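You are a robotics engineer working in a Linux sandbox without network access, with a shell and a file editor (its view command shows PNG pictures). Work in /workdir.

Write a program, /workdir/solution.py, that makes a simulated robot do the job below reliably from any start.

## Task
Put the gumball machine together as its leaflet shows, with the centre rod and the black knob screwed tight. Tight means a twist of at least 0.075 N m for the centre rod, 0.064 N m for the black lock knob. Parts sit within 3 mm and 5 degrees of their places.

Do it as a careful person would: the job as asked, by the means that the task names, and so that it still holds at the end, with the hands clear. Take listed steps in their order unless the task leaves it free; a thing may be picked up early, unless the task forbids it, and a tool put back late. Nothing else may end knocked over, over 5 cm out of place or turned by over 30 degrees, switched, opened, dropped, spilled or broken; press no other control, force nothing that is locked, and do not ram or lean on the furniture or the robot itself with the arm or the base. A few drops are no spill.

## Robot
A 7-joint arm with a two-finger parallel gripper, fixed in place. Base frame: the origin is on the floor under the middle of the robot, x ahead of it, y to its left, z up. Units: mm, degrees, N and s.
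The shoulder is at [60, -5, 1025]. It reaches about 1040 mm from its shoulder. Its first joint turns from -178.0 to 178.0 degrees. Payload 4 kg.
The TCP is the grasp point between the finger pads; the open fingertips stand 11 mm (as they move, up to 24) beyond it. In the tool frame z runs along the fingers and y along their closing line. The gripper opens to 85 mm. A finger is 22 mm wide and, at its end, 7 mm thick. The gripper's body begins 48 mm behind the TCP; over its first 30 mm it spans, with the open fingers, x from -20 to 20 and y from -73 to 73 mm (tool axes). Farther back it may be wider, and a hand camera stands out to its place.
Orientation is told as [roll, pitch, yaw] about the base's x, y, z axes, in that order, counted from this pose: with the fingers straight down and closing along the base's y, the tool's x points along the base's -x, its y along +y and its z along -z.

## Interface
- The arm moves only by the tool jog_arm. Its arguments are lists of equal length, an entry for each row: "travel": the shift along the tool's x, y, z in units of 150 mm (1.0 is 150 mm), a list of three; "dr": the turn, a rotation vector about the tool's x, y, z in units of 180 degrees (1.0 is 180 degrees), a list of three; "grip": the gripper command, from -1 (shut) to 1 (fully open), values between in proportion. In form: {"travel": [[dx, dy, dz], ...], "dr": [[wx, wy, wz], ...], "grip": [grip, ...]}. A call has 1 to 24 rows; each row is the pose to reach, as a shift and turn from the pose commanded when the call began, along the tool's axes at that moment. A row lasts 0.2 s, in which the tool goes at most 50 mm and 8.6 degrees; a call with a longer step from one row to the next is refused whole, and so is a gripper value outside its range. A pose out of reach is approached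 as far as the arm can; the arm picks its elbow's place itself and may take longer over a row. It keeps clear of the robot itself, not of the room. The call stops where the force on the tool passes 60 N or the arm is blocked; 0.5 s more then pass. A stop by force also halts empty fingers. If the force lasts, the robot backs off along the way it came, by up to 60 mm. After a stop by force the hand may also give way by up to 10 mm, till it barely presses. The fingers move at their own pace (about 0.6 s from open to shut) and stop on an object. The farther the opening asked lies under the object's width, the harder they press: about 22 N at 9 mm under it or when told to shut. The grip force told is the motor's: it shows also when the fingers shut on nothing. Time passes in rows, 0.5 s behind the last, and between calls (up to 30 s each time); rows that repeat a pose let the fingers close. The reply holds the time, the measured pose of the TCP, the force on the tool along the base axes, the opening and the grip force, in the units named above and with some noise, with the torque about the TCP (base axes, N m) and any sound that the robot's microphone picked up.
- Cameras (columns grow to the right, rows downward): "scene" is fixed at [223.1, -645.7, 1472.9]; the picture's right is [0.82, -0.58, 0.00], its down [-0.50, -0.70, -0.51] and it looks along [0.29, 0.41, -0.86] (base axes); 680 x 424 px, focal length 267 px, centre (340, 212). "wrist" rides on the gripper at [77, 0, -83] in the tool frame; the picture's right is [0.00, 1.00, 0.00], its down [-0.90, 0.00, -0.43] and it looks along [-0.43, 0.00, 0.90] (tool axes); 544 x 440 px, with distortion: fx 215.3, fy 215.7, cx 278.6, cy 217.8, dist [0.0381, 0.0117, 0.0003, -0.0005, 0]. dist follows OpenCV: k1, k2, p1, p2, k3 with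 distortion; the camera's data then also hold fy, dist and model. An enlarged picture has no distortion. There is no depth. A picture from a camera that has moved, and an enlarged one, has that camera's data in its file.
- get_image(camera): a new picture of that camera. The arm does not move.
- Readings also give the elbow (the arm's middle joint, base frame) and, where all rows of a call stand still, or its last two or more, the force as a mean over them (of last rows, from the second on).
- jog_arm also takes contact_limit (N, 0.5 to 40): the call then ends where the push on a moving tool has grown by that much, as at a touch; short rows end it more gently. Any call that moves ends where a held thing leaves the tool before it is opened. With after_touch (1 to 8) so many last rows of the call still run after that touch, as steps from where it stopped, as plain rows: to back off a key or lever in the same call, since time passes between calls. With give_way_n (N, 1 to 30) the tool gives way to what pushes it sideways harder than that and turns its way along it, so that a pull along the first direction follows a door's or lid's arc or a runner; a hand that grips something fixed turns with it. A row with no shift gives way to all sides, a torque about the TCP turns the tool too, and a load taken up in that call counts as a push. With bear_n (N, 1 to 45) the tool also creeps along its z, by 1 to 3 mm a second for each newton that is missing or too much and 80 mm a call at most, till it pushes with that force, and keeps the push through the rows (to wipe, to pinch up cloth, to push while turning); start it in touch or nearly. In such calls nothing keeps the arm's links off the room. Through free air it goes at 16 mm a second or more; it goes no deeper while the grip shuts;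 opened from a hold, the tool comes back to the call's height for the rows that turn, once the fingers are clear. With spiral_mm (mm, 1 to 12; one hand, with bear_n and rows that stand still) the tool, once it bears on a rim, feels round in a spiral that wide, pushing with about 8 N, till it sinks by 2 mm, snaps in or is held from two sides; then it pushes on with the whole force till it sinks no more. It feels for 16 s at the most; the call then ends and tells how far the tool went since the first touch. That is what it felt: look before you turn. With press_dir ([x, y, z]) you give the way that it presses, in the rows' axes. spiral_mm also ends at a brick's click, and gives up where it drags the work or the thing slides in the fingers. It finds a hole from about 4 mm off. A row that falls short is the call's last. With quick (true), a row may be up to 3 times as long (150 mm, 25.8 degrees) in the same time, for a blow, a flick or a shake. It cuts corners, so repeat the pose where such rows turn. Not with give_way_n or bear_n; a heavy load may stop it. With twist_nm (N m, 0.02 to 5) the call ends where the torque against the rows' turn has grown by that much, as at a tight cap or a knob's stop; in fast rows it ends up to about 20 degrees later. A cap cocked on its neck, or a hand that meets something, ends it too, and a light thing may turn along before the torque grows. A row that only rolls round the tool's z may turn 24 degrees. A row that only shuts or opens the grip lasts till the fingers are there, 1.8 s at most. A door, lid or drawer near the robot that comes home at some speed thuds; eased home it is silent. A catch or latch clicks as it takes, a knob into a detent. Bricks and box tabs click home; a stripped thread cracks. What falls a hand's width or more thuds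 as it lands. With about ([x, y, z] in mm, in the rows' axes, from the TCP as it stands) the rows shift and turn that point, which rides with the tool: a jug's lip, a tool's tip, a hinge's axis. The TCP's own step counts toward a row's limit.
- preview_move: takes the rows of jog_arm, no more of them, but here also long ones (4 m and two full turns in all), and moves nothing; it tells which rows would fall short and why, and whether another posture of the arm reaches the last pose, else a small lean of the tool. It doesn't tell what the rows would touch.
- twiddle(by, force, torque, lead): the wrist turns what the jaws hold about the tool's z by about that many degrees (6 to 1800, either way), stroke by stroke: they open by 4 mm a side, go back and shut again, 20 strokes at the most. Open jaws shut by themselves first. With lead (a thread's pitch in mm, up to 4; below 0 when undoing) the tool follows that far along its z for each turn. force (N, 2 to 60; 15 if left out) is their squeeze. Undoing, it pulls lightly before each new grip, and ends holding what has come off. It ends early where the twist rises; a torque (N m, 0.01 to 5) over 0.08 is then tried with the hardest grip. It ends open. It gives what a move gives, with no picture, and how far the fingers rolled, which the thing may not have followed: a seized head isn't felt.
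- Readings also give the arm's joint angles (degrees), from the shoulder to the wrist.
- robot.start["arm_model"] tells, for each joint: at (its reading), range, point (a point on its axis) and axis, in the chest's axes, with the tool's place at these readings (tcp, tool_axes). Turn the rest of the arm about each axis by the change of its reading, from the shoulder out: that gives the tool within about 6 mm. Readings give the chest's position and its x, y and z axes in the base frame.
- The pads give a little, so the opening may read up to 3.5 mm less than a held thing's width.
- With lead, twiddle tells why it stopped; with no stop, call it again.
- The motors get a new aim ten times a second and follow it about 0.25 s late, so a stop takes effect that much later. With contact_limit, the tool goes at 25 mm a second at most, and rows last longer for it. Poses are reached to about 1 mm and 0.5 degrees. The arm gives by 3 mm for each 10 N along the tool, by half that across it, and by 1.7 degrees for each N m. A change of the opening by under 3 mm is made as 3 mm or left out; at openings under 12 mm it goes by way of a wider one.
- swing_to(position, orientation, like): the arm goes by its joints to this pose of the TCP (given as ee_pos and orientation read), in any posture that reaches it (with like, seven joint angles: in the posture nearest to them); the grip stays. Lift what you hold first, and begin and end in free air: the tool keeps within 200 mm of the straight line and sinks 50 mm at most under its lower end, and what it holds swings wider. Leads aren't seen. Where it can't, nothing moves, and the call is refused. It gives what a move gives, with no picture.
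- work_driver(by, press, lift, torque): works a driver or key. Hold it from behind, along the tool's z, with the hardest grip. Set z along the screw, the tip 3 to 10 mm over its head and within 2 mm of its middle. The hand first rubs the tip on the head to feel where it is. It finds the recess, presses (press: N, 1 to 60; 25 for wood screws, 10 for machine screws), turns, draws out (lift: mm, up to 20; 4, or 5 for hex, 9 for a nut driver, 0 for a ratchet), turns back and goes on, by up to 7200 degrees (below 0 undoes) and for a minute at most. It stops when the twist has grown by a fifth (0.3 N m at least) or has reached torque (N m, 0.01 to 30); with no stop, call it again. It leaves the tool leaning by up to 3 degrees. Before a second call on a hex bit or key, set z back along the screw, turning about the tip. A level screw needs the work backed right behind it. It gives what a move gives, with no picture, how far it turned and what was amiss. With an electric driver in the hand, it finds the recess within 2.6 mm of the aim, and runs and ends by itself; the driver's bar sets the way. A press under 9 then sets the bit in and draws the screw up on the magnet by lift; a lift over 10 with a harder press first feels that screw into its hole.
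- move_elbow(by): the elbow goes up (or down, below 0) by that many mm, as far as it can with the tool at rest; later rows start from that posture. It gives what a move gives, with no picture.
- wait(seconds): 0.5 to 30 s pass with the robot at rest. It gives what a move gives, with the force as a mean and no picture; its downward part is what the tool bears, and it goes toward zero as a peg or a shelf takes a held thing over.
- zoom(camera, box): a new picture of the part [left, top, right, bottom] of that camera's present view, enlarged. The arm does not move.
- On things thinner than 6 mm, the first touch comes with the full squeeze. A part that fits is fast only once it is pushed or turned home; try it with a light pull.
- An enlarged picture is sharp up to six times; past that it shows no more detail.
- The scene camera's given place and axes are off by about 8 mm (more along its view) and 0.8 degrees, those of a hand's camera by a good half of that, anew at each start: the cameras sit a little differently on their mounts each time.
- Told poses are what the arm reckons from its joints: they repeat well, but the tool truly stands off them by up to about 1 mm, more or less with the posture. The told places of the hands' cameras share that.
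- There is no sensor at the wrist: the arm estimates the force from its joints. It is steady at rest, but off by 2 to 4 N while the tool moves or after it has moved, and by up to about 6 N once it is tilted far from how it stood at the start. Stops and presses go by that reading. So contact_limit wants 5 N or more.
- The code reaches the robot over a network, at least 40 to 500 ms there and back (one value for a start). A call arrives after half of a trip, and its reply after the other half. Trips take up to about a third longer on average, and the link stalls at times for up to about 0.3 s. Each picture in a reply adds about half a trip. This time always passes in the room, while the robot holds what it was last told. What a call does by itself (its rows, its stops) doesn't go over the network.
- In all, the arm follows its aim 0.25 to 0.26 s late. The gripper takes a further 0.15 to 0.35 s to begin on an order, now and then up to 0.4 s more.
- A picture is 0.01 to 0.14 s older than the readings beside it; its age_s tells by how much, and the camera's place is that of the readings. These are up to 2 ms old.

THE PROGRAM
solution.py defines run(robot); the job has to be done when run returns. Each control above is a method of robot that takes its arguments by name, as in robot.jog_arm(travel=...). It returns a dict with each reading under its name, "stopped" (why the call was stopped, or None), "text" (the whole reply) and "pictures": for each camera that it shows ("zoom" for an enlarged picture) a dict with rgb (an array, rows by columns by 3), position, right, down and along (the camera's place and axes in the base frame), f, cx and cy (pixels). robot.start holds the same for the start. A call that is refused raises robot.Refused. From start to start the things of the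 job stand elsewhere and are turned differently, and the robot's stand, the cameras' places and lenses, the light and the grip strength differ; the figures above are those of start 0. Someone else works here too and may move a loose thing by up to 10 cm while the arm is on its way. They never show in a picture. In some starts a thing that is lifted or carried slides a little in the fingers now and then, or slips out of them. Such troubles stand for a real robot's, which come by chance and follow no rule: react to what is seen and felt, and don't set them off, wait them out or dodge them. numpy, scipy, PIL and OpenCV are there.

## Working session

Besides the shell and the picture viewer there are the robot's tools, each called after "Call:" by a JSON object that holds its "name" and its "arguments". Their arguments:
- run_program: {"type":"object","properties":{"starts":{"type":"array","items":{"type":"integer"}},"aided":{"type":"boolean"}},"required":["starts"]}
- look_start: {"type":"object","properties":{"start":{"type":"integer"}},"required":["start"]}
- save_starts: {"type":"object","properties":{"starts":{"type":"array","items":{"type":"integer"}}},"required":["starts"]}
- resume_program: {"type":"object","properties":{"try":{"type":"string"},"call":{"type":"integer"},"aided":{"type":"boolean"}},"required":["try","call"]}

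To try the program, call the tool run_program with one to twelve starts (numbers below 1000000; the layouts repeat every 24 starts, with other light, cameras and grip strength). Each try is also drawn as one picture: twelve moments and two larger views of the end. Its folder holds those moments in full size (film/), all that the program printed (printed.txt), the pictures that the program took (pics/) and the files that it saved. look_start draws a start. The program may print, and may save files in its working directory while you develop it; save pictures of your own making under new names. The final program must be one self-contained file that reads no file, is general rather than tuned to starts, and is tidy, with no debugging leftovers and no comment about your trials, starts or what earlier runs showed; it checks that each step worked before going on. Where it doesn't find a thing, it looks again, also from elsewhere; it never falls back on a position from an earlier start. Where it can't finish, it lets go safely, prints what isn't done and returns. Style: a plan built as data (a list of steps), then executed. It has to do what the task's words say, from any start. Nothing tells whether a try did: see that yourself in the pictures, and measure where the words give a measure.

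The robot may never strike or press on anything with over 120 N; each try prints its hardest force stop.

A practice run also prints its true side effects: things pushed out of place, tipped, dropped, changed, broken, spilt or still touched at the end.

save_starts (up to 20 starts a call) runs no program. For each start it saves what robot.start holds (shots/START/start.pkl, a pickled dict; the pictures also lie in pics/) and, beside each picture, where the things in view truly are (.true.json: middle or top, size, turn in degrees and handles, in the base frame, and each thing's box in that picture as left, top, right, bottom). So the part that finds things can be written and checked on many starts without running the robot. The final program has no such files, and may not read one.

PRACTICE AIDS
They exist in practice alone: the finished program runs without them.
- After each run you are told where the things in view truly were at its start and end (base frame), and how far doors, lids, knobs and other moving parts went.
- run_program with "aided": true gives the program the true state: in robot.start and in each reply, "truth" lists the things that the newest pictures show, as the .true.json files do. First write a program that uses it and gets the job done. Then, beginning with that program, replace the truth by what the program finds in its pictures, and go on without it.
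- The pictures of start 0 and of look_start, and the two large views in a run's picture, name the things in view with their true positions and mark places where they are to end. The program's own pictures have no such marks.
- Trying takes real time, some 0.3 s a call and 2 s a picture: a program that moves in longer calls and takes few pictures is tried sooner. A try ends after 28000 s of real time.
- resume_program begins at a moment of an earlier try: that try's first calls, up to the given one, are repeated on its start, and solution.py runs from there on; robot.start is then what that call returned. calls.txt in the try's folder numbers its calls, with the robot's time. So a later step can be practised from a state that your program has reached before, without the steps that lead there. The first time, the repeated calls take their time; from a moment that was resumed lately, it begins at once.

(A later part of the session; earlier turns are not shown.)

Call:
{"name": "run_program", "arguments": {"starts": [48,59,29,58,33,50,52,61,62,63,49,51]}}

```text
start 48: the program ran to its end; ended at 1007 s after 405 calls; force stops 0; side effects: none; picture: runs/040_start48/film.png
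truly, at the start (base frame, mm): red machine body middle [435.0, -524.0, 804.0], turned -134.0 degrees; gumball chute middle [241.0, -520.0, 761.0], turned -135.0 degrees; coin mechanism middle [349.0, -456.0, 762.0], turned 84.0 degrees; red hopper middle [537.0, -261.0, 756.0], turned -136.0 degrees; white dosing wheel middle [271.0, -719.0, 755.0], turned -135.0 degrees; silver brush plate middle [182.0, -624.0, 751.0], turned -135.0 degrees; clear globe middle [655.0, -394.0, 796.0], turned 172.0 degrees; red globe lid middle [347.0, -612.0, 757.0], turned -62.0 degrees; centre rod middle [540.0, -429.0, 812.0], turned -136.0 degrees; black lock knob middle [439.0, -315.0, 753.0], turned 93.0 degrees; grey parts tray middle [272.0, -647.0, 748.0], turned -135.0 degrees; drawer lock key middle [-275.0, -520.0, 828.0], turned to 0.0 degrees (shut 0.0, open 90.0)
truly, at the end (base frame, mm): red machine body middle [435.0, -524.0, 804.0], turned -134.0 degrees; gumball chute middle [392.0, -482.0, 769.0], turned -134.0 degrees; coin mechanism middle [392.0, -482.0, 810.0], turned -134.0 degrees; red hopper middle [438.0, -526.0, 847.0], turned -163.0 degrees; white dosing wheel middle [438.0, -526.0, 850.0], turned -134.0 degrees; silver brush plate middle [438.0, -526.0, 856.0], turned -135.0 degrees; clear globe middle [437.0, -526.0, 903.0], turned 159.0 degrees; red globe lid middle [437.0, -526.0, 962.0], turned -39.0 degrees; black lock knob middle [437.0, -526.0, 986.0], turned 79.0 degrees
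truly, parts that move: drawer lock key turns from 0 (shut) to 90 (open) degrees: 0 at the start, 0 to 0 on the way, 0 at the end
[56] SHOW found globe [ 638.9 -368.7  797.6] lean 0.0
[300] STOP jog_arm stopped in row 22: the held thing left the tool; the command F [0.9, 1.
[300] SOUND ['heard: thud']
Setback: the arm stopped on its way (stopped in row 22: the held thing left the tool; the commanded pose is now the measured one).
The machine is put together.
FINISHED
real 1894 cpu 99 MB 210

start 59: the program ran to its end; ended at 1040 s after 439 calls; force stops 0; side effects: none; picture: runs/040_start59/film.png
truly, at the start (base frame, mm): red machine body middle [410.0, -492.0, 804.0], turned -132.0 degrees; gumball chute middle [317.0, -341.0, 757.0], turned 161.0 degrees; coin mechanism middle [253.0, -513.0, 766.0], turned -154.0 degrees; red hopper middle [511.0, -218.0, 756.0], turned -136.0 degrees; white dosing wheel middle [217.0, -668.0, 755.0], turned -42.0 degrees; silver brush plate middle [118.0, -581.0, 751.0], turned -122.0 degrees; clear globe middle [615.0, -326.0, 796.0], turned -136.0 degrees; red globe lid middle [325.0, -599.0, 757.0], turned 1.0 degrees; centre rod middle [514.0, -386.0, 812.0], turned -136.0 degrees; black lock knob middle [482.0, -347.0, 753.0], turned -169.0 degrees; grey parts tray middle [543.0, -309.0, 749.0], turned -136.0 degrees; orange t-shirt middle [780.0, -155.0, 766.0], its own corners (two of the hem, then the upper outer ends) [[798.0, -148.0, 741.0], [733.0, -131.0, 741.0], [692.0, -120.0, 745.0], [878.0, -159.0, 741.0]], the middle of its top edge [698.0, -74.0, 741.0], 24% lying open
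truly, at the end (base frame, mm): red machine body middle [409.0, -492.0, 804.0], turned -132.0 degrees; gumball chute middle [365.0, -452.0, 769.0], turned -132.0 degrees; coin mechanism middle [365.0, -452.0, 810.0], turned -132.0 degrees; red hopper middle [412.0, -494.0, 847.0], turned -164.0 degrees; white dosing wheel middle [412.0, -494.0, 850.0], turned -12.0 degrees; silver brush plate middle [412.0, -495.0, 856.0], turned -134.0 degrees; clear globe middle [413.0, -494.0, 903.0], turned -163.0 degrees; red globe lid middle [412.0, -494.0, 962.0], turned 15.0 degrees; black lock knob middle [412.0, -494.0, 986.0], turned 175.0 degrees; grey parts tray middle [543.0, -309.0, 749.0], turned -136.0 degrees
truly, parts that move: drawer lock key turns from 0 (shut) to 90 (open) degrees: 0 at the start, 0 to 0 on the way, 0 at the end
[62] STOP jog_arm stopped in row 8: the held thing left the tool; the commande F [-0.4, 0.
Setback: the arm stopped on its way (stopped in row 8: the held thing left the tool; the commanded pose is now the measured one).
[73] SHOW found chute [ 321.4 -362.6  754.1] lean 90.2
[116] SHOW found chute [ 297.7 -431.2  756.2] lean 5.6
[365] STOP jog_arm stopped in row 5: the held thing left the tool; the commande F [-0.8, 0
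Setback: the arm stopped on its way (stopped in row 5: the held thing left the tool; the commanded pose is now the measured one).
[376] SHOW found lid [ 315.8 -597.6  756.3] lean 0.0
The machine is put together.
FINISHED
real 2186 cpu 202 MB 208

start 29: the program ran to its end; ended at 864 s after 346 calls; force stops 0; side effects: none; picture: runs/040_start29/film.png
truly, at the start (base frame, mm): red machine body middle [372.0, -449.0, 804.0], turned -124.0 degrees; gumball chute middle [170.0, -449.0, 761.0], turned -135.0 degrees; coin mechanism middle [243.0, -387.0, 762.0], turned -17.0 degrees; red hopper middle [460.0, -163.0, 756.0], turned -138.0 degrees; white dosing wheel middle [205.0, -673.0, 755.0], turned -45.0 degrees; silver brush plate middle [144.0, -569.0, 751.0], turned -131.0 degrees; clear globe middle [561.0, -275.0, 796.0], turned -138.0 degrees; red globe lid middle [303.0, -581.0, 757.0], turned -135.0 degrees; centre rod middle [457.0, -332.0, 812.0], turned -138.0 degrees; black lock knob middle [413.0, -306.0, 753.0], turned -34.0 degrees; grey parts tray middle [202.0, -576.0, 748.0], turned -135.0 degrees; drawer lock key middle [-346.0, -449.0, 828.0], turned to 0.0 degrees (shut 0.0, open 90.0); coin middle [-371.0, -537.0, 821.0], turned -9.0 degrees; coin middle [-389.0, -482.0, 821.0], turned -148.0 degrees
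truly, at the end (base frame, mm): red machine body middle [372.0, -449.0, 804.0], turned -124.0 degrees; gumball chute middle [323.0, -416.0, 769.0], turned -124.0 degrees; coin mechanism middle [322.0, -416.0, 810.0], turned -124.0 degrees; red hopper middle [375.0, -451.0, 847.0], turned -172.0 degrees; white dosing wheel middle [374.0, -451.0, 850.0], turned -4.0 degrees; silver brush plate middle [374.0, -451.0, 856.0], turned -124.0 degrees; clear globe middle [374.0, -451.0, 903.0], turned -157.0 degrees; red globe lid middle [374.0, -451.0, 962.0], turned -112.0 degrees; centre rod middle [375.0, -451.0, 923.0], turned -142.0 degrees; black lock knob middle [375.0, -451.0, 986.0], turned -124.0 degrees; grey parts tray middle [490.0, -255.0, 749.0], turned -138.0 degrees
truly, parts that move: drawer lock key turns from 0 (shut) to 90 (open) degrees: 0 at the start, 0 to 0 on the way, 0 at the end
The machine is put together.
FINISHED
real 1698 cpu 62 MB 203

start 58: the program ran to its end; ended at 983 s after 404 calls; force stops 0; side effects: none; picture: runs/040_start58/film.png
truly, at the start (base frame, mm): red machine body middle [378.0, -445.0, 804.0], turned -150.0 degrees; gumball chute middle [283.0, -341.0, 757.0], turned -81.0 degrees; coin mechanism middle [231.0, -509.0, 767.0], turned -135.0 degrees; red hopper middle [474.0, -179.0, 756.0], turned -133.0 degrees; white dosing wheel middle [200.0, -648.0, 755.0], turned -135.0 degrees; silver brush plate middle [111.0, -554.0, 751.0], turned -135.0 degrees; clear globe middle [584.0, -282.0, 796.0], turned -133.0 degrees; red globe lid middle [303.0, -581.0, 757.0], turned -135.0 degrees; centre rod middle [486.0, -347.0, 812.0], turned -133.0 degrees; black lock knob middle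 [402.0, -287.0, 753.0], turned -31.0 degrees; grey parts tray middle [202.0, -576.0, 748.0], turned -135.0 degrees; grey parts tray middle [511.0, -269.0, 749.0], turned -133.0 degrees
truly, at the end (base frame, mm): red machine body middle [378.0, -445.0, 804.0], turned -151.0 degrees; gumball chute middle [348.0, -393.0, 769.0], turned -150.0 degrees; coin mechanism middle [348.0, -393.0, 810.0], turned -151.0 degrees; red hopper middle [379.0, -448.0, 847.0], turned -164.0 degrees; white dosing wheel middle [379.0, -448.0, 850.0], turned -151.0 degrees; silver brush plate middle [379.0, -449.0, 856.0], turned -151.0 degrees; clear globe middle [381.0, -448.0, 903.0], turned -164.0 degrees; red globe lid middle [379.0, -448.0, 962.0], turned -133.0 degrees; centre rod middle [379.0, -448.0, 923.0], turned -149.0 degrees; black lock knob middle [379.0, -448.0, 986.0], turned -121.0 degrees; grey parts tray middle [511.0, -269.0, 749.0], turned -133.0 degrees
truly, parts that move: drawer lock key turns from 0 (shut) to 90 (open) degrees: 0 at the start, 0 to 0 on the way, 0 at the end
Setback: the coin mechanism is not where it was.
[98] SHOW found coin mechanism [ 261.  -533.5  767.3] lean 0.0
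[181] SHOW found dosing wheel [ 219.9 -669.7  754.7] lean 0.0
[225] SHOW found brush plate [ 138.3 -568.5  751.5] lean 0.0
[340] SHOW found lid [ 327.3 -610.6  756.1] lean 0.0
The machine is put together.
FINISHED
real 2035 cpu 143 MB 204

start 33: the program ran to its end; ended at 1164 s after 495 calls; force stops 0; side effects: none; picture: runs/040_start33/film.png
truly, at the start (base frame, mm): red machine body middle [396.0, -467.0, 804.0], turned -135.0 degrees; gumball chute middle [324.0, -367.0, 757.0], turned 114.0 degrees; coin mechanism middle [441.0, -568.0, 762.0], turned -90.0 degrees; red hopper middle [510.0, -208.0, 756.0], turned -139.0 degrees; white dosing wheel middle [256.0, -707.0, 755.0], turned -136.0 degrees; silver brush plate middle [168.0, -610.0, 751.0], turned -136.0 degrees; clear globe middle [609.0, -321.0, 796.0], turned -139.0 degrees; red globe lid middle [323.0, -603.0, 757.0], turned 103.0 degrees; centre rod middle [505.0, -376.0, 812.0], turned -139.0 degrees; black lock knob middle [530.0, -418.0, 753.0], turned 179.0 degrees; grey parts tray middle [538.0, -300.0, 749.0], turned -139.0 degrees; grey parts tray middle [258.0, -635.0, 748.0], turned -136.0 degrees
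truly, at the end (base frame, mm): red machine body middle [396.0, -467.0, 804.0], turned -135.0 degrees; gumball chute middle [353.0, -425.0, 769.0], turned -135.0 degrees; coin mechanism middle [354.0, -425.0, 810.0], turned -135.0 degrees; red hopper middle [399.0, -469.0, 847.0], turned -169.0 degrees; white dosing wheel middle [398.0, -469.0, 850.0], turned -135.0 degrees; silver brush plate middle [398.0, -469.0, 856.0], turned -136.0 degrees; clear globe middle [398.0, -469.0, 903.0], turned -171.0 degrees; red globe lid middle [398.0, -469.0, 962.0], turned 110.0 degrees; black lock knob middle [398.0, -469.0, 986.0], turned 92.0 degrees; grey parts tray middle [538.0, -300.0, 749.0], turned -139.0 degrees
[90] SOUND ['heard: thud']
Setback: DROP chute.
[104] SHOW found chute [ 460.4 -320.   760.7] lean 5.1
[254] STOP jog_arm stopped in row 4: the held thing left the tool; the commande F [-1.9, -
Setback: the arm stopped on its way (stopped in row 4: the held thing left the tool; the commanded pose is now the measured one).
[265] SHOW found dosing wheel [ 254.8 -705.2  755.4] lean 0.0
[416] STOP jog_arm stopped in row 7: the held thing left the tool; the commande F [-2.9, -
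Setback: the arm stopped on its way (stopped in row 7: the held thing left the tool; the commanded pose is now the measured one).
[428] SHOW found lid [ 323.3 -603.3  757.3] lean 0.0
The machine is put together.
FINISHED
real 2309 cpu 166 MB 212

start 50: the program ran to its end; ended at 1435 s after 684 calls; force stops 0; side effects: none; picture: runs/040_start50/film.png
truly, at the start (base frame, mm): red machine body middle [376.0, -442.0, 804.0], turned -139.0 degrees; gumball chute middle [211.0, -476.0, 761.0], turned -137.0 degrees; coin mechanism middle [270.0, -538.0, 767.0], turned -137.0 degrees; red hopper middle [482.0, -206.0, 756.0], turned -133.0 degrees; white dosing wheel middle [235.0, -676.0, 755.0], turned -137.0 degrees; silver brush plate middle [149.0, -578.0, 751.0], turned -137.0 degrees; clear globe middle [611.0, -329.0, 796.0], turned -137.0 degrees; red globe lid middle [327.0, -584.0, 757.0], turned -34.0 degrees; centre rod middle [494.0, -374.0, 812.0], turned -133.0 degrees; black lock knob middle [369.0, -275.0, 753.0], turned 29.0 degrees; grey parts tray middle [520.0, -295.0, 749.0], turned -133.0 degrees; grey parts tray middle [238.0, -604.0, 748.0], turned -137.0 degrees
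truly, at the end (base frame, mm): red machine body middle [376.0, -442.0, 804.0], turned -139.0 degrees; gumball chute middle [336.0, -398.0, 769.0], turned -139.0 degrees; coin mechanism middle [336.0, -398.0, 810.0], turned -139.0 degrees; red hopper middle [378.0, -445.0, 847.0], turned -169.0 degrees; white dosing wheel middle [377.0, -445.0, 850.0], turned -139.0 degrees; silver brush plate middle [377.0, -445.0, 856.0], turned -139.0 degrees; clear globe middle [378.0, -445.0, 903.0], turned -157.0 degrees; red globe lid middle [378.0, -445.0, 962.0], turned -23.0 degrees; centre rod middle [378.0, -445.0, 923.0], turned -137.0 degrees; black lock knob middle [378.0, -445.0, 986.0], turned 104.0 degrees; grey parts tray middle [520.0, -295.0, 749.0], turned -133.0 degrees
truly, parts that move: drawer lock key turns from 0 (shut) to 90 (open) degrees: 0 at the start, 0 to 0 on the way, 0 at the end
[361] SOUND ['heard: thud']
Setback: DROP knob.
[372] SHOW found knob [ 220.7 -556.1  749.9] lean 177.8
[409] SHOW found knob [ 211.3 -553.5  758.4] lean 89.8
[443] SHOW found knob [ 217.6 -554.9  749.4] lean 174.6
[478] SHOW found knob [ 211.  -552.9  758.6] lean 88.9
[513] SHOW found knob [ 215.1 -561.7  750.2] lean 177.5
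[548] SHOW found knob [ 215.9 -559.1  759.1] lean 89.8
[584] SHOW found knob [ 217.1 -551.8  750. ] lean 177.1
Setback: there is no way to take the knob.
[624] SHOW found knob [ 214.  -559.4  758.6] lean 89.9
[656] SHOW found knob [ 217.8 -561.5  752.7] lean 0.0
The machine is put together.
FINISHED
real 2520 cpu 194 MB 216

start 52: the program ran to its end; ended at 1214 s after 469 calls; force stops 0; side effects: none; picture: runs/040_start52/film.png
truly, at the start (base frame, mm): red machine body middle [452.0, -517.0, 804.0], turned -143.0 degrees; gumball chute middle [250.0, -519.0, 761.0], turned -134.0 degrees; coin mechanism middle [355.0, -415.0, 762.0], turned 109.0 degrees; red hopper middle [550.0, -242.0, 756.0], turned 38.0 degrees; white dosing wheel middle [282.0, -718.0, 755.0], turned -134.0 degrees; silver brush plate middle [192.0, -624.0, 751.0], turned -134.0 degrees; clear globe middle [687.0, -361.0, 796.0], turned -40.0 degrees; red globe lid middle [384.0, -649.0, 757.0], turned -134.0 degrees; centre rod middle [548.0, -421.0, 812.0], turned -135.0 degrees; black lock knob middle [416.0, -313.0, 753.0], turned 118.0 degrees; grey parts tray middle [283.0, -646.0, 748.0], turned -134.0 degrees
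truly, at the end (base frame, mm): red machine body middle [451.0, -516.0, 804.0], turned -145.0 degrees; gumball chute middle [417.0, -468.0, 769.0], turned -145.0 degrees; coin mechanism middle [417.0, -467.0, 810.0], turned -145.0 degrees; red hopper middle [454.0, -519.0, 847.0], turned 14.0 degrees; white dosing wheel middle [453.0, -519.0, 850.0], turned -145.0 degrees; silver brush plate middle [454.0, -518.0, 856.0], turned -145.0 degrees; clear globe middle [454.0, -520.0, 903.0], turned -65.0 degrees; red globe lid middle [453.0, -519.0, 962.0], turned -129.0 degrees; black lock knob middle [453.0, -519.0, 986.0], turned -156.0 degrees
truly, parts that move: drawer lock key turns from 0 (shut) to 90 (open) degrees: 0 at the start, 0 to 0 on the way, 0 at the end
[356] SOUND ['heard: thud']
Setback: DROP knob.
[367] SHOW found knob [ 500.9 -380.6  749.3] lean 175.6
[407] SHOW found knob [ 510.6 -377.2  758.9] lean 89.9
[442] SHOW found knob [ 506.8 -369.   752.1] lean 0.0
The machine is put together.
FINISHED
real 2128 cpu 110 MB 208

start 61: the program ran to its end; ended at 1693 s after 729 calls; force stops 0; side effects: none; picture: runs/040_start61/film.png
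truly, at the start (base frame, mm): red machine body middle [314.0, -525.0, 804.0], turned -141.0 degrees; gumball chute middle [237.0, -388.0, 757.0], turned 136.0 degrees; coin mechanism middle [160.0, -580.0, 767.0], turned -135.0 degrees; red hopper middle [403.0, -249.0, 756.0], turned -135.0 degrees; white dosing wheel middle [114.0, -720.0, 755.0], turned -53.0 degrees; silver brush plate middle [40.0, -624.0, 751.0], turned -135.0 degrees; clear globe middle [494.0, -364.0, 796.0], turned -143.0 degrees; red globe lid middle [277.0, -672.0, 758.0], turned 60.0 degrees; centre rod middle [410.0, -418.0, 812.0], turned -135.0 degrees; black lock knob middle [288.0, -298.0, 753.0], turned -72.0 degrees; grey parts tray middle [438.0, -340.0, 749.0], turned -135.0 degrees; grey parts tray middle [131.0, -647.0, 748.0], turned -135.0 degrees
truly, at the end (base frame, mm): red machine body middle [314.0, -525.0, 804.0], turned -141.0 degrees; gumball chute middle [276.0, -478.0, 769.0], turned -141.0 degrees; coin mechanism middle [277.0, -478.0, 810.0], turned -141.0 degrees; red hopper middle [316.0, -527.0, 847.0], turned -156.0 degrees; white dosing wheel middle [316.0, -528.0, 850.0], turned -141.0 degrees; silver brush plate middle [315.0, -528.0, 856.0], turned -142.0 degrees; clear globe middle [316.0, -527.0, 903.0], turned -165.0 degrees; red globe lid middle [316.0, -527.0, 962.0], turned 43.0 degrees; black lock knob middle [316.0, -527.0, 986.0], turned -91.0 degrees; grey parts tray middle [82.0, -467.0, 748.0], turned 140.0 degrees; grey parts tray middle [438.0, -340.0, 749.0], turned -135.0 degrees
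truly, parts that move: drawer lock key turns from 0 (shut) to 90 (open) degrees: 0 at the start, 0 to 0 on the way, 0 at the end; minus key slides from 0 (shut) to 3 (open) mm: -0 at the start, -0 to -0 on the way, -0 at the end; escape key slides from 0 (shut) to 3 (open) mm: -0 at the start, -0 to -0 on the way, -0 at the end; void key slides from 0 (shut) to 3 (open) mm: -0 at the start, -0 to -0 on the way, -0 at the end
Setback: DROP chute.
[75] SHOW found chute [ 236.8 -392.   756.9] lean 4.5
Setback: the coin mechanism is not where it was.
[130] SHOW found coin mechanism [ 193.1 -656.5  767.3] lean 0.0
Setback: DROP coin mechanism.
[156] SHOW found coin mechanism [ 164.6 -619.3  759.2] lean 121.4
[195] SHOW found coin mechanism [ 168.7 -458.7  757.7] lean 89.6
Setback: the fingers did not get hold of the coin mechanism.
[401] SHOW found dosing wheel [   1.  -454.7  755.2] lean 0.0
[500] SHOW found brush plate [  77.6 -371.1  751.8] lean 0.0
[666] SHOW found lid [ -58.5 -508.5  757. ] lean 0.0
The machine is put together.
FINISHED
real 3131 cpu 460 MB 310

start 62: the program ran to its end; ended at 1360 s after 490 calls; force stops 0; side effects: none; picture: runs/040_start62/film.png
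truly, at the start (base frame, mm): red machine body middle [241.0, -458.0, 804.0], turned 41.0 degrees; gumball chute middle [231.0, -626.0, 761.0], turned -15.0 degrees; coin mechanism middle [143.0, -540.0, 766.0], turned -2.0 degrees; red hopper middle [415.0, -263.0, 756.0], turned -140.0 degrees; white dosing wheel middle [183.0, -714.0, 755.0], turned -147.0 degrees; silver brush plate middle [7.0, -607.0, 751.0], turned 19.0 degrees; clear globe middle [511.0, -378.0, 796.0], turned -140.0 degrees; red globe lid middle [382.0, -572.0, 753.0], turned -128.0 degrees; centre rod middle [406.0, -431.0, 812.0], turned -140.0 degrees; black lock knob middle [378.0, -390.0, 753.0], turned -126.0 degrees; grey parts tray middle [126.0, -632.0, 748.0], turned -134.0 degrees
truly, at the end (base frame, mm): red machine body middle [253.0, -454.0, 804.0], turned 161.0 degrees; red hopper middle [252.0, -457.0, 847.0], turned -173.0 degrees; white dosing wheel middle [252.0, -456.0, 850.0], turned -79.0 degrees; silver brush plate middle [252.0, -457.0, 856.0], turned 161.0 degrees; clear globe middle [252.0, -457.0, 903.0], turned -159.0 degrees; red globe lid middle [253.0, -457.0, 962.0], turned -132.0 degrees; black lock knob middle [252.0, -457.0, 986.0], turned -143.0 degrees; grey parts tray middle [441.0, -356.0, 749.0], turned -140.0 degrees
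truly, parts that move: drawer lock key turns from 0 (shut) to 90 (open) degrees: 0 at the start, 0 to 0 on the way, 0 at the end
[113] SOUND ['heard: thud']
Setback: DROP chute.
[124] SHOW found chute [ 104.8 -631.7  759.3] lean 4.4
Setback: DROP coin mechanism.
[215] SHOW found coin mechanism [ 107.  -626.9  764.7] lean 5.5
The machine is put together.
FINISHED
real 2426 cpu 177 MB 204

start 63: the program ran to its end; ended at 1277 s after 370 calls; force stops 0; side effects: none; picture: runs/040_start63/film.png
truly, at the start (base frame, mm): red machine body middle [473.0, -470.0, 804.0], turned -133.0 degrees; gumball chute middle [370.0, -390.0, 757.0], turned -90.0 degrees; coin mechanism middle [294.0, -448.0, 766.0], turned -178.0 degrees; red hopper middle [579.0, -208.0, 756.0], turned -136.0 degrees; white dosing wheel middle [365.0, -713.0, 755.0], turned 14.0 degrees; silver brush plate middle [240.0, -593.0, 751.0], turned -134.0 degrees; clear globe middle [684.0, -315.0, 796.0], turned -136.0 degrees; red globe lid middle [405.0, -581.0, 757.0], turned 21.0 degrees; centre rod middle [583.0, -376.0, 812.0], turned -136.0 degrees; black lock knob middle [618.0, -418.0, 753.0], turned 44.0 degrees
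truly, at the end (base frame, mm): red machine body middle [473.0, -470.0, 804.0], turned -133.0 degrees; gumball chute middle [327.0, -392.0, 748.0], turned -78.0 degrees; coin mechanism middle [294.0, -448.0, 766.0], turned -178.0 degrees; red hopper middle [579.0, -208.0, 756.0], turned -136.0 degrees; white dosing wheel middle [365.0, -713.0, 755.0], turned 14.0 degrees; silver brush plate middle [240.0, -593.0, 751.0], turned -134.0 degrees; clear globe middle [684.0, -315.0, 796.0], turned -136.0 degrees; red globe lid middle [405.0, -581.0, 757.0], turned 21.0 degrees; centre rod middle [583.0, -376.0, 812.0], turned -136.0 degrees; black lock knob middle [618.0, -418.0, 753.0], turned 44.0 degrees; grey parts tray middle [612.0, -299.0, 749.0], turned -136.0 degrees
truly, parts that move: cash drawer slides from 0 (shut) to 270 (open) mm: 108 at the start, 108 to 108 on the way, 108 at the end
Setback: DROP chute.
[271] SHOW found chute [ 623.1 -634.2  776.1] lean 136.4
Setback: the chute cannot be set aside.
Setback: the chute cannot be set aside.
Setback: the chute cannot be set aside.
Setback: the chute cannot be set aside.
Setback: the chute cannot be set aside.
Setback: the chute cannot be set aside.
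[333] SHOW found chute [ 620.8 -636.6  776.8] lean 150.6
Setback: the chute cannot be set aside.
Setback: the chute cannot be set aside.
Setback: the chute cannot be set aside.
Setback: the chute cannot be set aside.
Setback: the chute cannot be set aside.
Not done: fit the chute; fit the coin mechanism; fit the hopper; fit the dosing wheel; fit the brush plate; fit the centre rod; fit the globe; fit the lid; fit the knob.
FINISHED
real 2928 cpu 1282 MB 235

start 49: the program ran to its end; ended at 2521 s after 1096 calls; force stops 0; side effects: none; picture: runs/040_start49/film.png
truly, at the start (base frame, mm): red machine body middle [298.0, -568.0, 804.0], turned -142.0 degrees; gumball chute middle [86.0, -553.0, 761.0], turned 32.0 degrees; coin mechanism middle [156.0, -622.0, 767.0], turned -134.0 degrees; red hopper middle [366.0, -286.0, 756.0], turned 54.0 degrees; white dosing wheel middle [155.0, -801.0, 755.0], turned 42.0 degrees; silver brush plate middle [38.0, -669.0, 751.0], turned -134.0 degrees; clear globe middle [469.0, -431.0, 796.0], turned -140.0 degrees; red globe lid middle [230.0, -692.0, 757.0], turned -134.0 degrees; centre rod middle [379.0, -453.0, 812.0], turned -139.0 degrees; black lock knob middle [417.0, -515.0, 753.0], turned -80.0 degrees
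truly, at the end (base frame, mm): red machine body middle [298.0, -568.0, 804.0], turned -142.0 degrees; gumball chute middle [177.0, -485.0, 754.0], turned -132.0 degrees; coin mechanism middle [156.0, -622.0, 767.0], turned -134.0 degrees; red hopper middle [366.0, -286.0, 756.0], turned 54.0 degrees; white dosing wheel middle [155.0, -801.0, 755.0], turned 42.0 degrees; silver brush plate middle [38.0, -669.0, 751.0], turned -134.0 degrees; clear globe middle [469.0, -431.0, 796.0], turned -140.0 degrees; red globe lid middle [230.0, -692.0, 757.0], turned -134.0 degrees; centre rod middle [379.0, -453.0, 812.0], turned -139.0 degrees; black lock knob middle [417.0, -515.0, 753.0], turned -80.0 degrees; grey parts tray middle [129.0, -690.0, 748.0], turned -134.0 degrees; grey parts tray middle [413.0, -377.0, 749.0], turned -139.0 degrees
Setback: the fingers did not get hold of the chute.
[107] SOUND ['heard: thud']
Setback: DROP chute.
[130] SHOW found chute [ 182.2 -418.5  754.1] lean 90.7
[176] SHOW found chute [ 181.6 -480.9  754.6] lean 90.6
Setback: the fingers did not get hold of the chute.
[235] SHOW found chute [ 178.6 -486.4  754.7] lean 90.6
[271] SHOW found chute [ 175.6 -484.5  754.3] lean 90.5
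[309] SHOW found chute [ 179.8 -483.3  754.8] lean 90.6
[347] SHOW found chute [ 184.7 -482.2  754.6] lean 90.1
[385] SHOW found chute [ 177.6 -478.8  754.2] lean 90.1
[423] SHOW found chute [ 183.4 -483.1  754.8] lean 90.3
Setback: there is no way to take the chute.
[461] SHOW found chute [ 188.1 -484.3  754.7] lean 89.8
[495] SHOW found chute [ 175.2 -486.8  754. ] lean 90.8
[529] SHOW found chute [ 179.9 -487.5  753.8] lean 90.6
[568] SHOW found chute [ 179.4 -486.   755. ] lean 90.5
[603] SHOW found chute [ 186.1 -490.5  754.7] lean 90.4
[637] SHOW found chute [ 177.6 -485.3  753.8] lean 90.8
Setback: there is no way to take the chute.
[676] SHOW found chute [ 176.9 -480.3  754.2] lean 90.2
[714] SHOW found chute [ 175.2 -484.1  754.6] lean 90.9
[752] SHOW found chute [ 184.5 -486.6  754.4] lean 90.4
[787] SHOW found chute [ 175.6 -489.   753.8] lean 90.8
[821] SHOW found chute [ 179.3 -489.1  754.4] lean 90.9
[860] SHOW found chute [ 175.5 -489.4  754.1] lean 90.8
Setback: there is no way to take the chute.
[902] SHOW found chute [ 182.8 -480.4  754.6] lean 90.5
[940] SHOW found chute [ 179.4 -482.7  754.5] lean 90.4
[978] SHOW found chute [ 178.  -486.8  754.1] lean 89.7
[1017] SHOW found chute [ 189.5 -490.8  754.4] lean 90.4
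[1056] SHOW found chute [ 179.  -489.9  753.7] lean 91.0
[1095] SHOW found chute [ 176.8 -485.5  754.8] lean 90.8
Setback: there is no way to take the chute.
le "solution.py", line 2265, in call
    if time.time() - _T0 > 4200: raise RuntimeError("dev time cap")
                                 ^^^^^^^^^^^^^^^^^^^^^^^^^^^^^^^^^^
RuntimeError: dev time cap

real 4207 cpu 1432 MB 268

start 51: the program ran to its end; ended at 432 s after 263 calls; force stops 0; side effects: none; picture: runs/040_start51/film.png
truly, at the start (base frame, mm): red machine body middle [458.0, -502.0, 804.0], turned -136.0 degrees; gumball chute middle [223.0, -508.0, 761.0], turned 32.0 degrees; coin mechanism middle [337.0, -617.0, 766.0], turned 48.0 degrees; red hopper middle [542.0, -252.0, 756.0], turned -135.0 degrees; white dosing wheel middle [263.0, -719.0, 755.0], turned -137.0 degrees; silver brush plate middle [177.0, -622.0, 751.0], turned -137.0 degrees; clear globe middle [666.0, -349.0, 796.0], turned 94.0 degrees; red globe lid middle [409.0, -680.0, 758.0], turned 84.0 degrees; centre rod middle [548.0, -421.0, 812.0], turned -135.0 degrees; black lock knob middle [523.0, -384.0, 753.0], turned 82.0 degrees; grey parts tray middle [576.0, -343.0, 749.0], turned -135.0 degrees
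truly, at the end (base frame, mm): red machine body middle [458.0, -502.0, 804.0], turned -136.0 degrees; gumball chute middle [416.0, -459.0, 769.0], turned -136.0 degrees; coin mechanism middle [341.0, -498.0, 754.0], turned 108.0 degrees; red hopper middle [542.0, -252.0, 756.0], turned -135.0 degrees; white dosing wheel middle [263.0, -719.0, 755.0], turned -137.0 degrees; silver brush plate middle [177.0, -622.0, 751.0], turned -137.0 degrees; clear globe middle [666.0, -349.0, 796.0], turned 94.0 degrees; red globe lid middle [409.0, -680.0, 758.0], turned 84.0 degrees; centre rod middle [548.0, -421.0, 812.0], turned -135.0 degrees; black lock knob middle [523.0, -384.0, 753.0], turned 82.0 degrees; grey parts tray middle [266.0, -647.0, 748.0], turned -137.0 degrees
truly, parts that move: drawer lock key turns from 0 (shut) to 90 (open) degrees: 0 at the start, 0 to 0 on the way, 0 at the end
Setback: DROP chute.
[109] SHOW found chute [ 325.5 -402.   757. ] lean 4.9
[163] STOP jog_arm stopped in row 14: the held thing left the tool; the command F [0.4, 0.
Setback: the arm stopped on its way (stopped in row 14: the held thing left the tool; the commanded pose is now the measured one).
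[174] SHOW found coin mechanism [ 340.3 -497.9  754.4] lean 90.0
Setback: the coin mechanism cannot be set aside.
Setback: the coin mechanism cannot be set aside.
Setback: the coin mechanism cannot be set aside.
Setback: the coin mechanism cannot be set aside.
Setback: the coin mechanism cannot be set aside.
Setback: the coin mechanism cannot be set aside.
Setback: the coin mechanism cannot be set aside.
Setback: the coin mechanism cannot be set aside.
Setback: the coin mechanism cannot be set aside.
Setback: the coin mechanism cannot be set aside.
Setback: the coin mechanism cannot be set aside.
Not done: fit the coin mechanism; fit the hopper; fit the dosing wheel; fit the brush plate; fit the centre rod; fit the globe; fit the lid; fit the knob.
FINISHED
real 1107 cpu 219 MB 206
```

```bash
cd /workdir && ls && wc -l src/*.py && cat mk.sh && cat dev/L && ls runs | tail -30
```

```text
__pycache__
dev
mk.sh
mont.py
pics
runs
shots
solution.py
src
start0
tmp
   124 src/a_frames.py
   341 src/b_models.py
   360 src/c_vision.py
   180 src/d_arm.py
   174 src/e_room.py
   137 src/f_grasps.py
   249 src/g_plans.py
   266 src/h_looking.py
   189 src/i_handling.py
   220 src/j_assembly.py
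  2240 total
#!/bin/sh
cd /workdir; cat src/*.py "$@" > solution.py; python3 -m py_compile solution.py; wc -l solution.py
#!/bin/sh
# L RUN [from to]: the run's log
grep -v "REACH.*row 1.\]\|move_elbow\|touch jog\|state\|^  \|Trace\|<run" /workdir/runs/$1/log.txt | awk -F'[][]' -v a=${2:-0} -v b=${3:-9999} '$2>=a && $2<=b' | cut -c1-${4:-130}; echo ---
036_start35
036_start36
036_start57
036_start64
037_start30
038_start48
038_start49
038_start50
038_start51
038_start52
038_start53
038_start56
038_start58
038_start59
038_start61
038_start62
038_start63
039_start59
040_start29
040_start33
040_start48
040_start49
040_start50
040_start51
040_start52
040_start58
040_start59
040_start61
040_start62
040_start63
```

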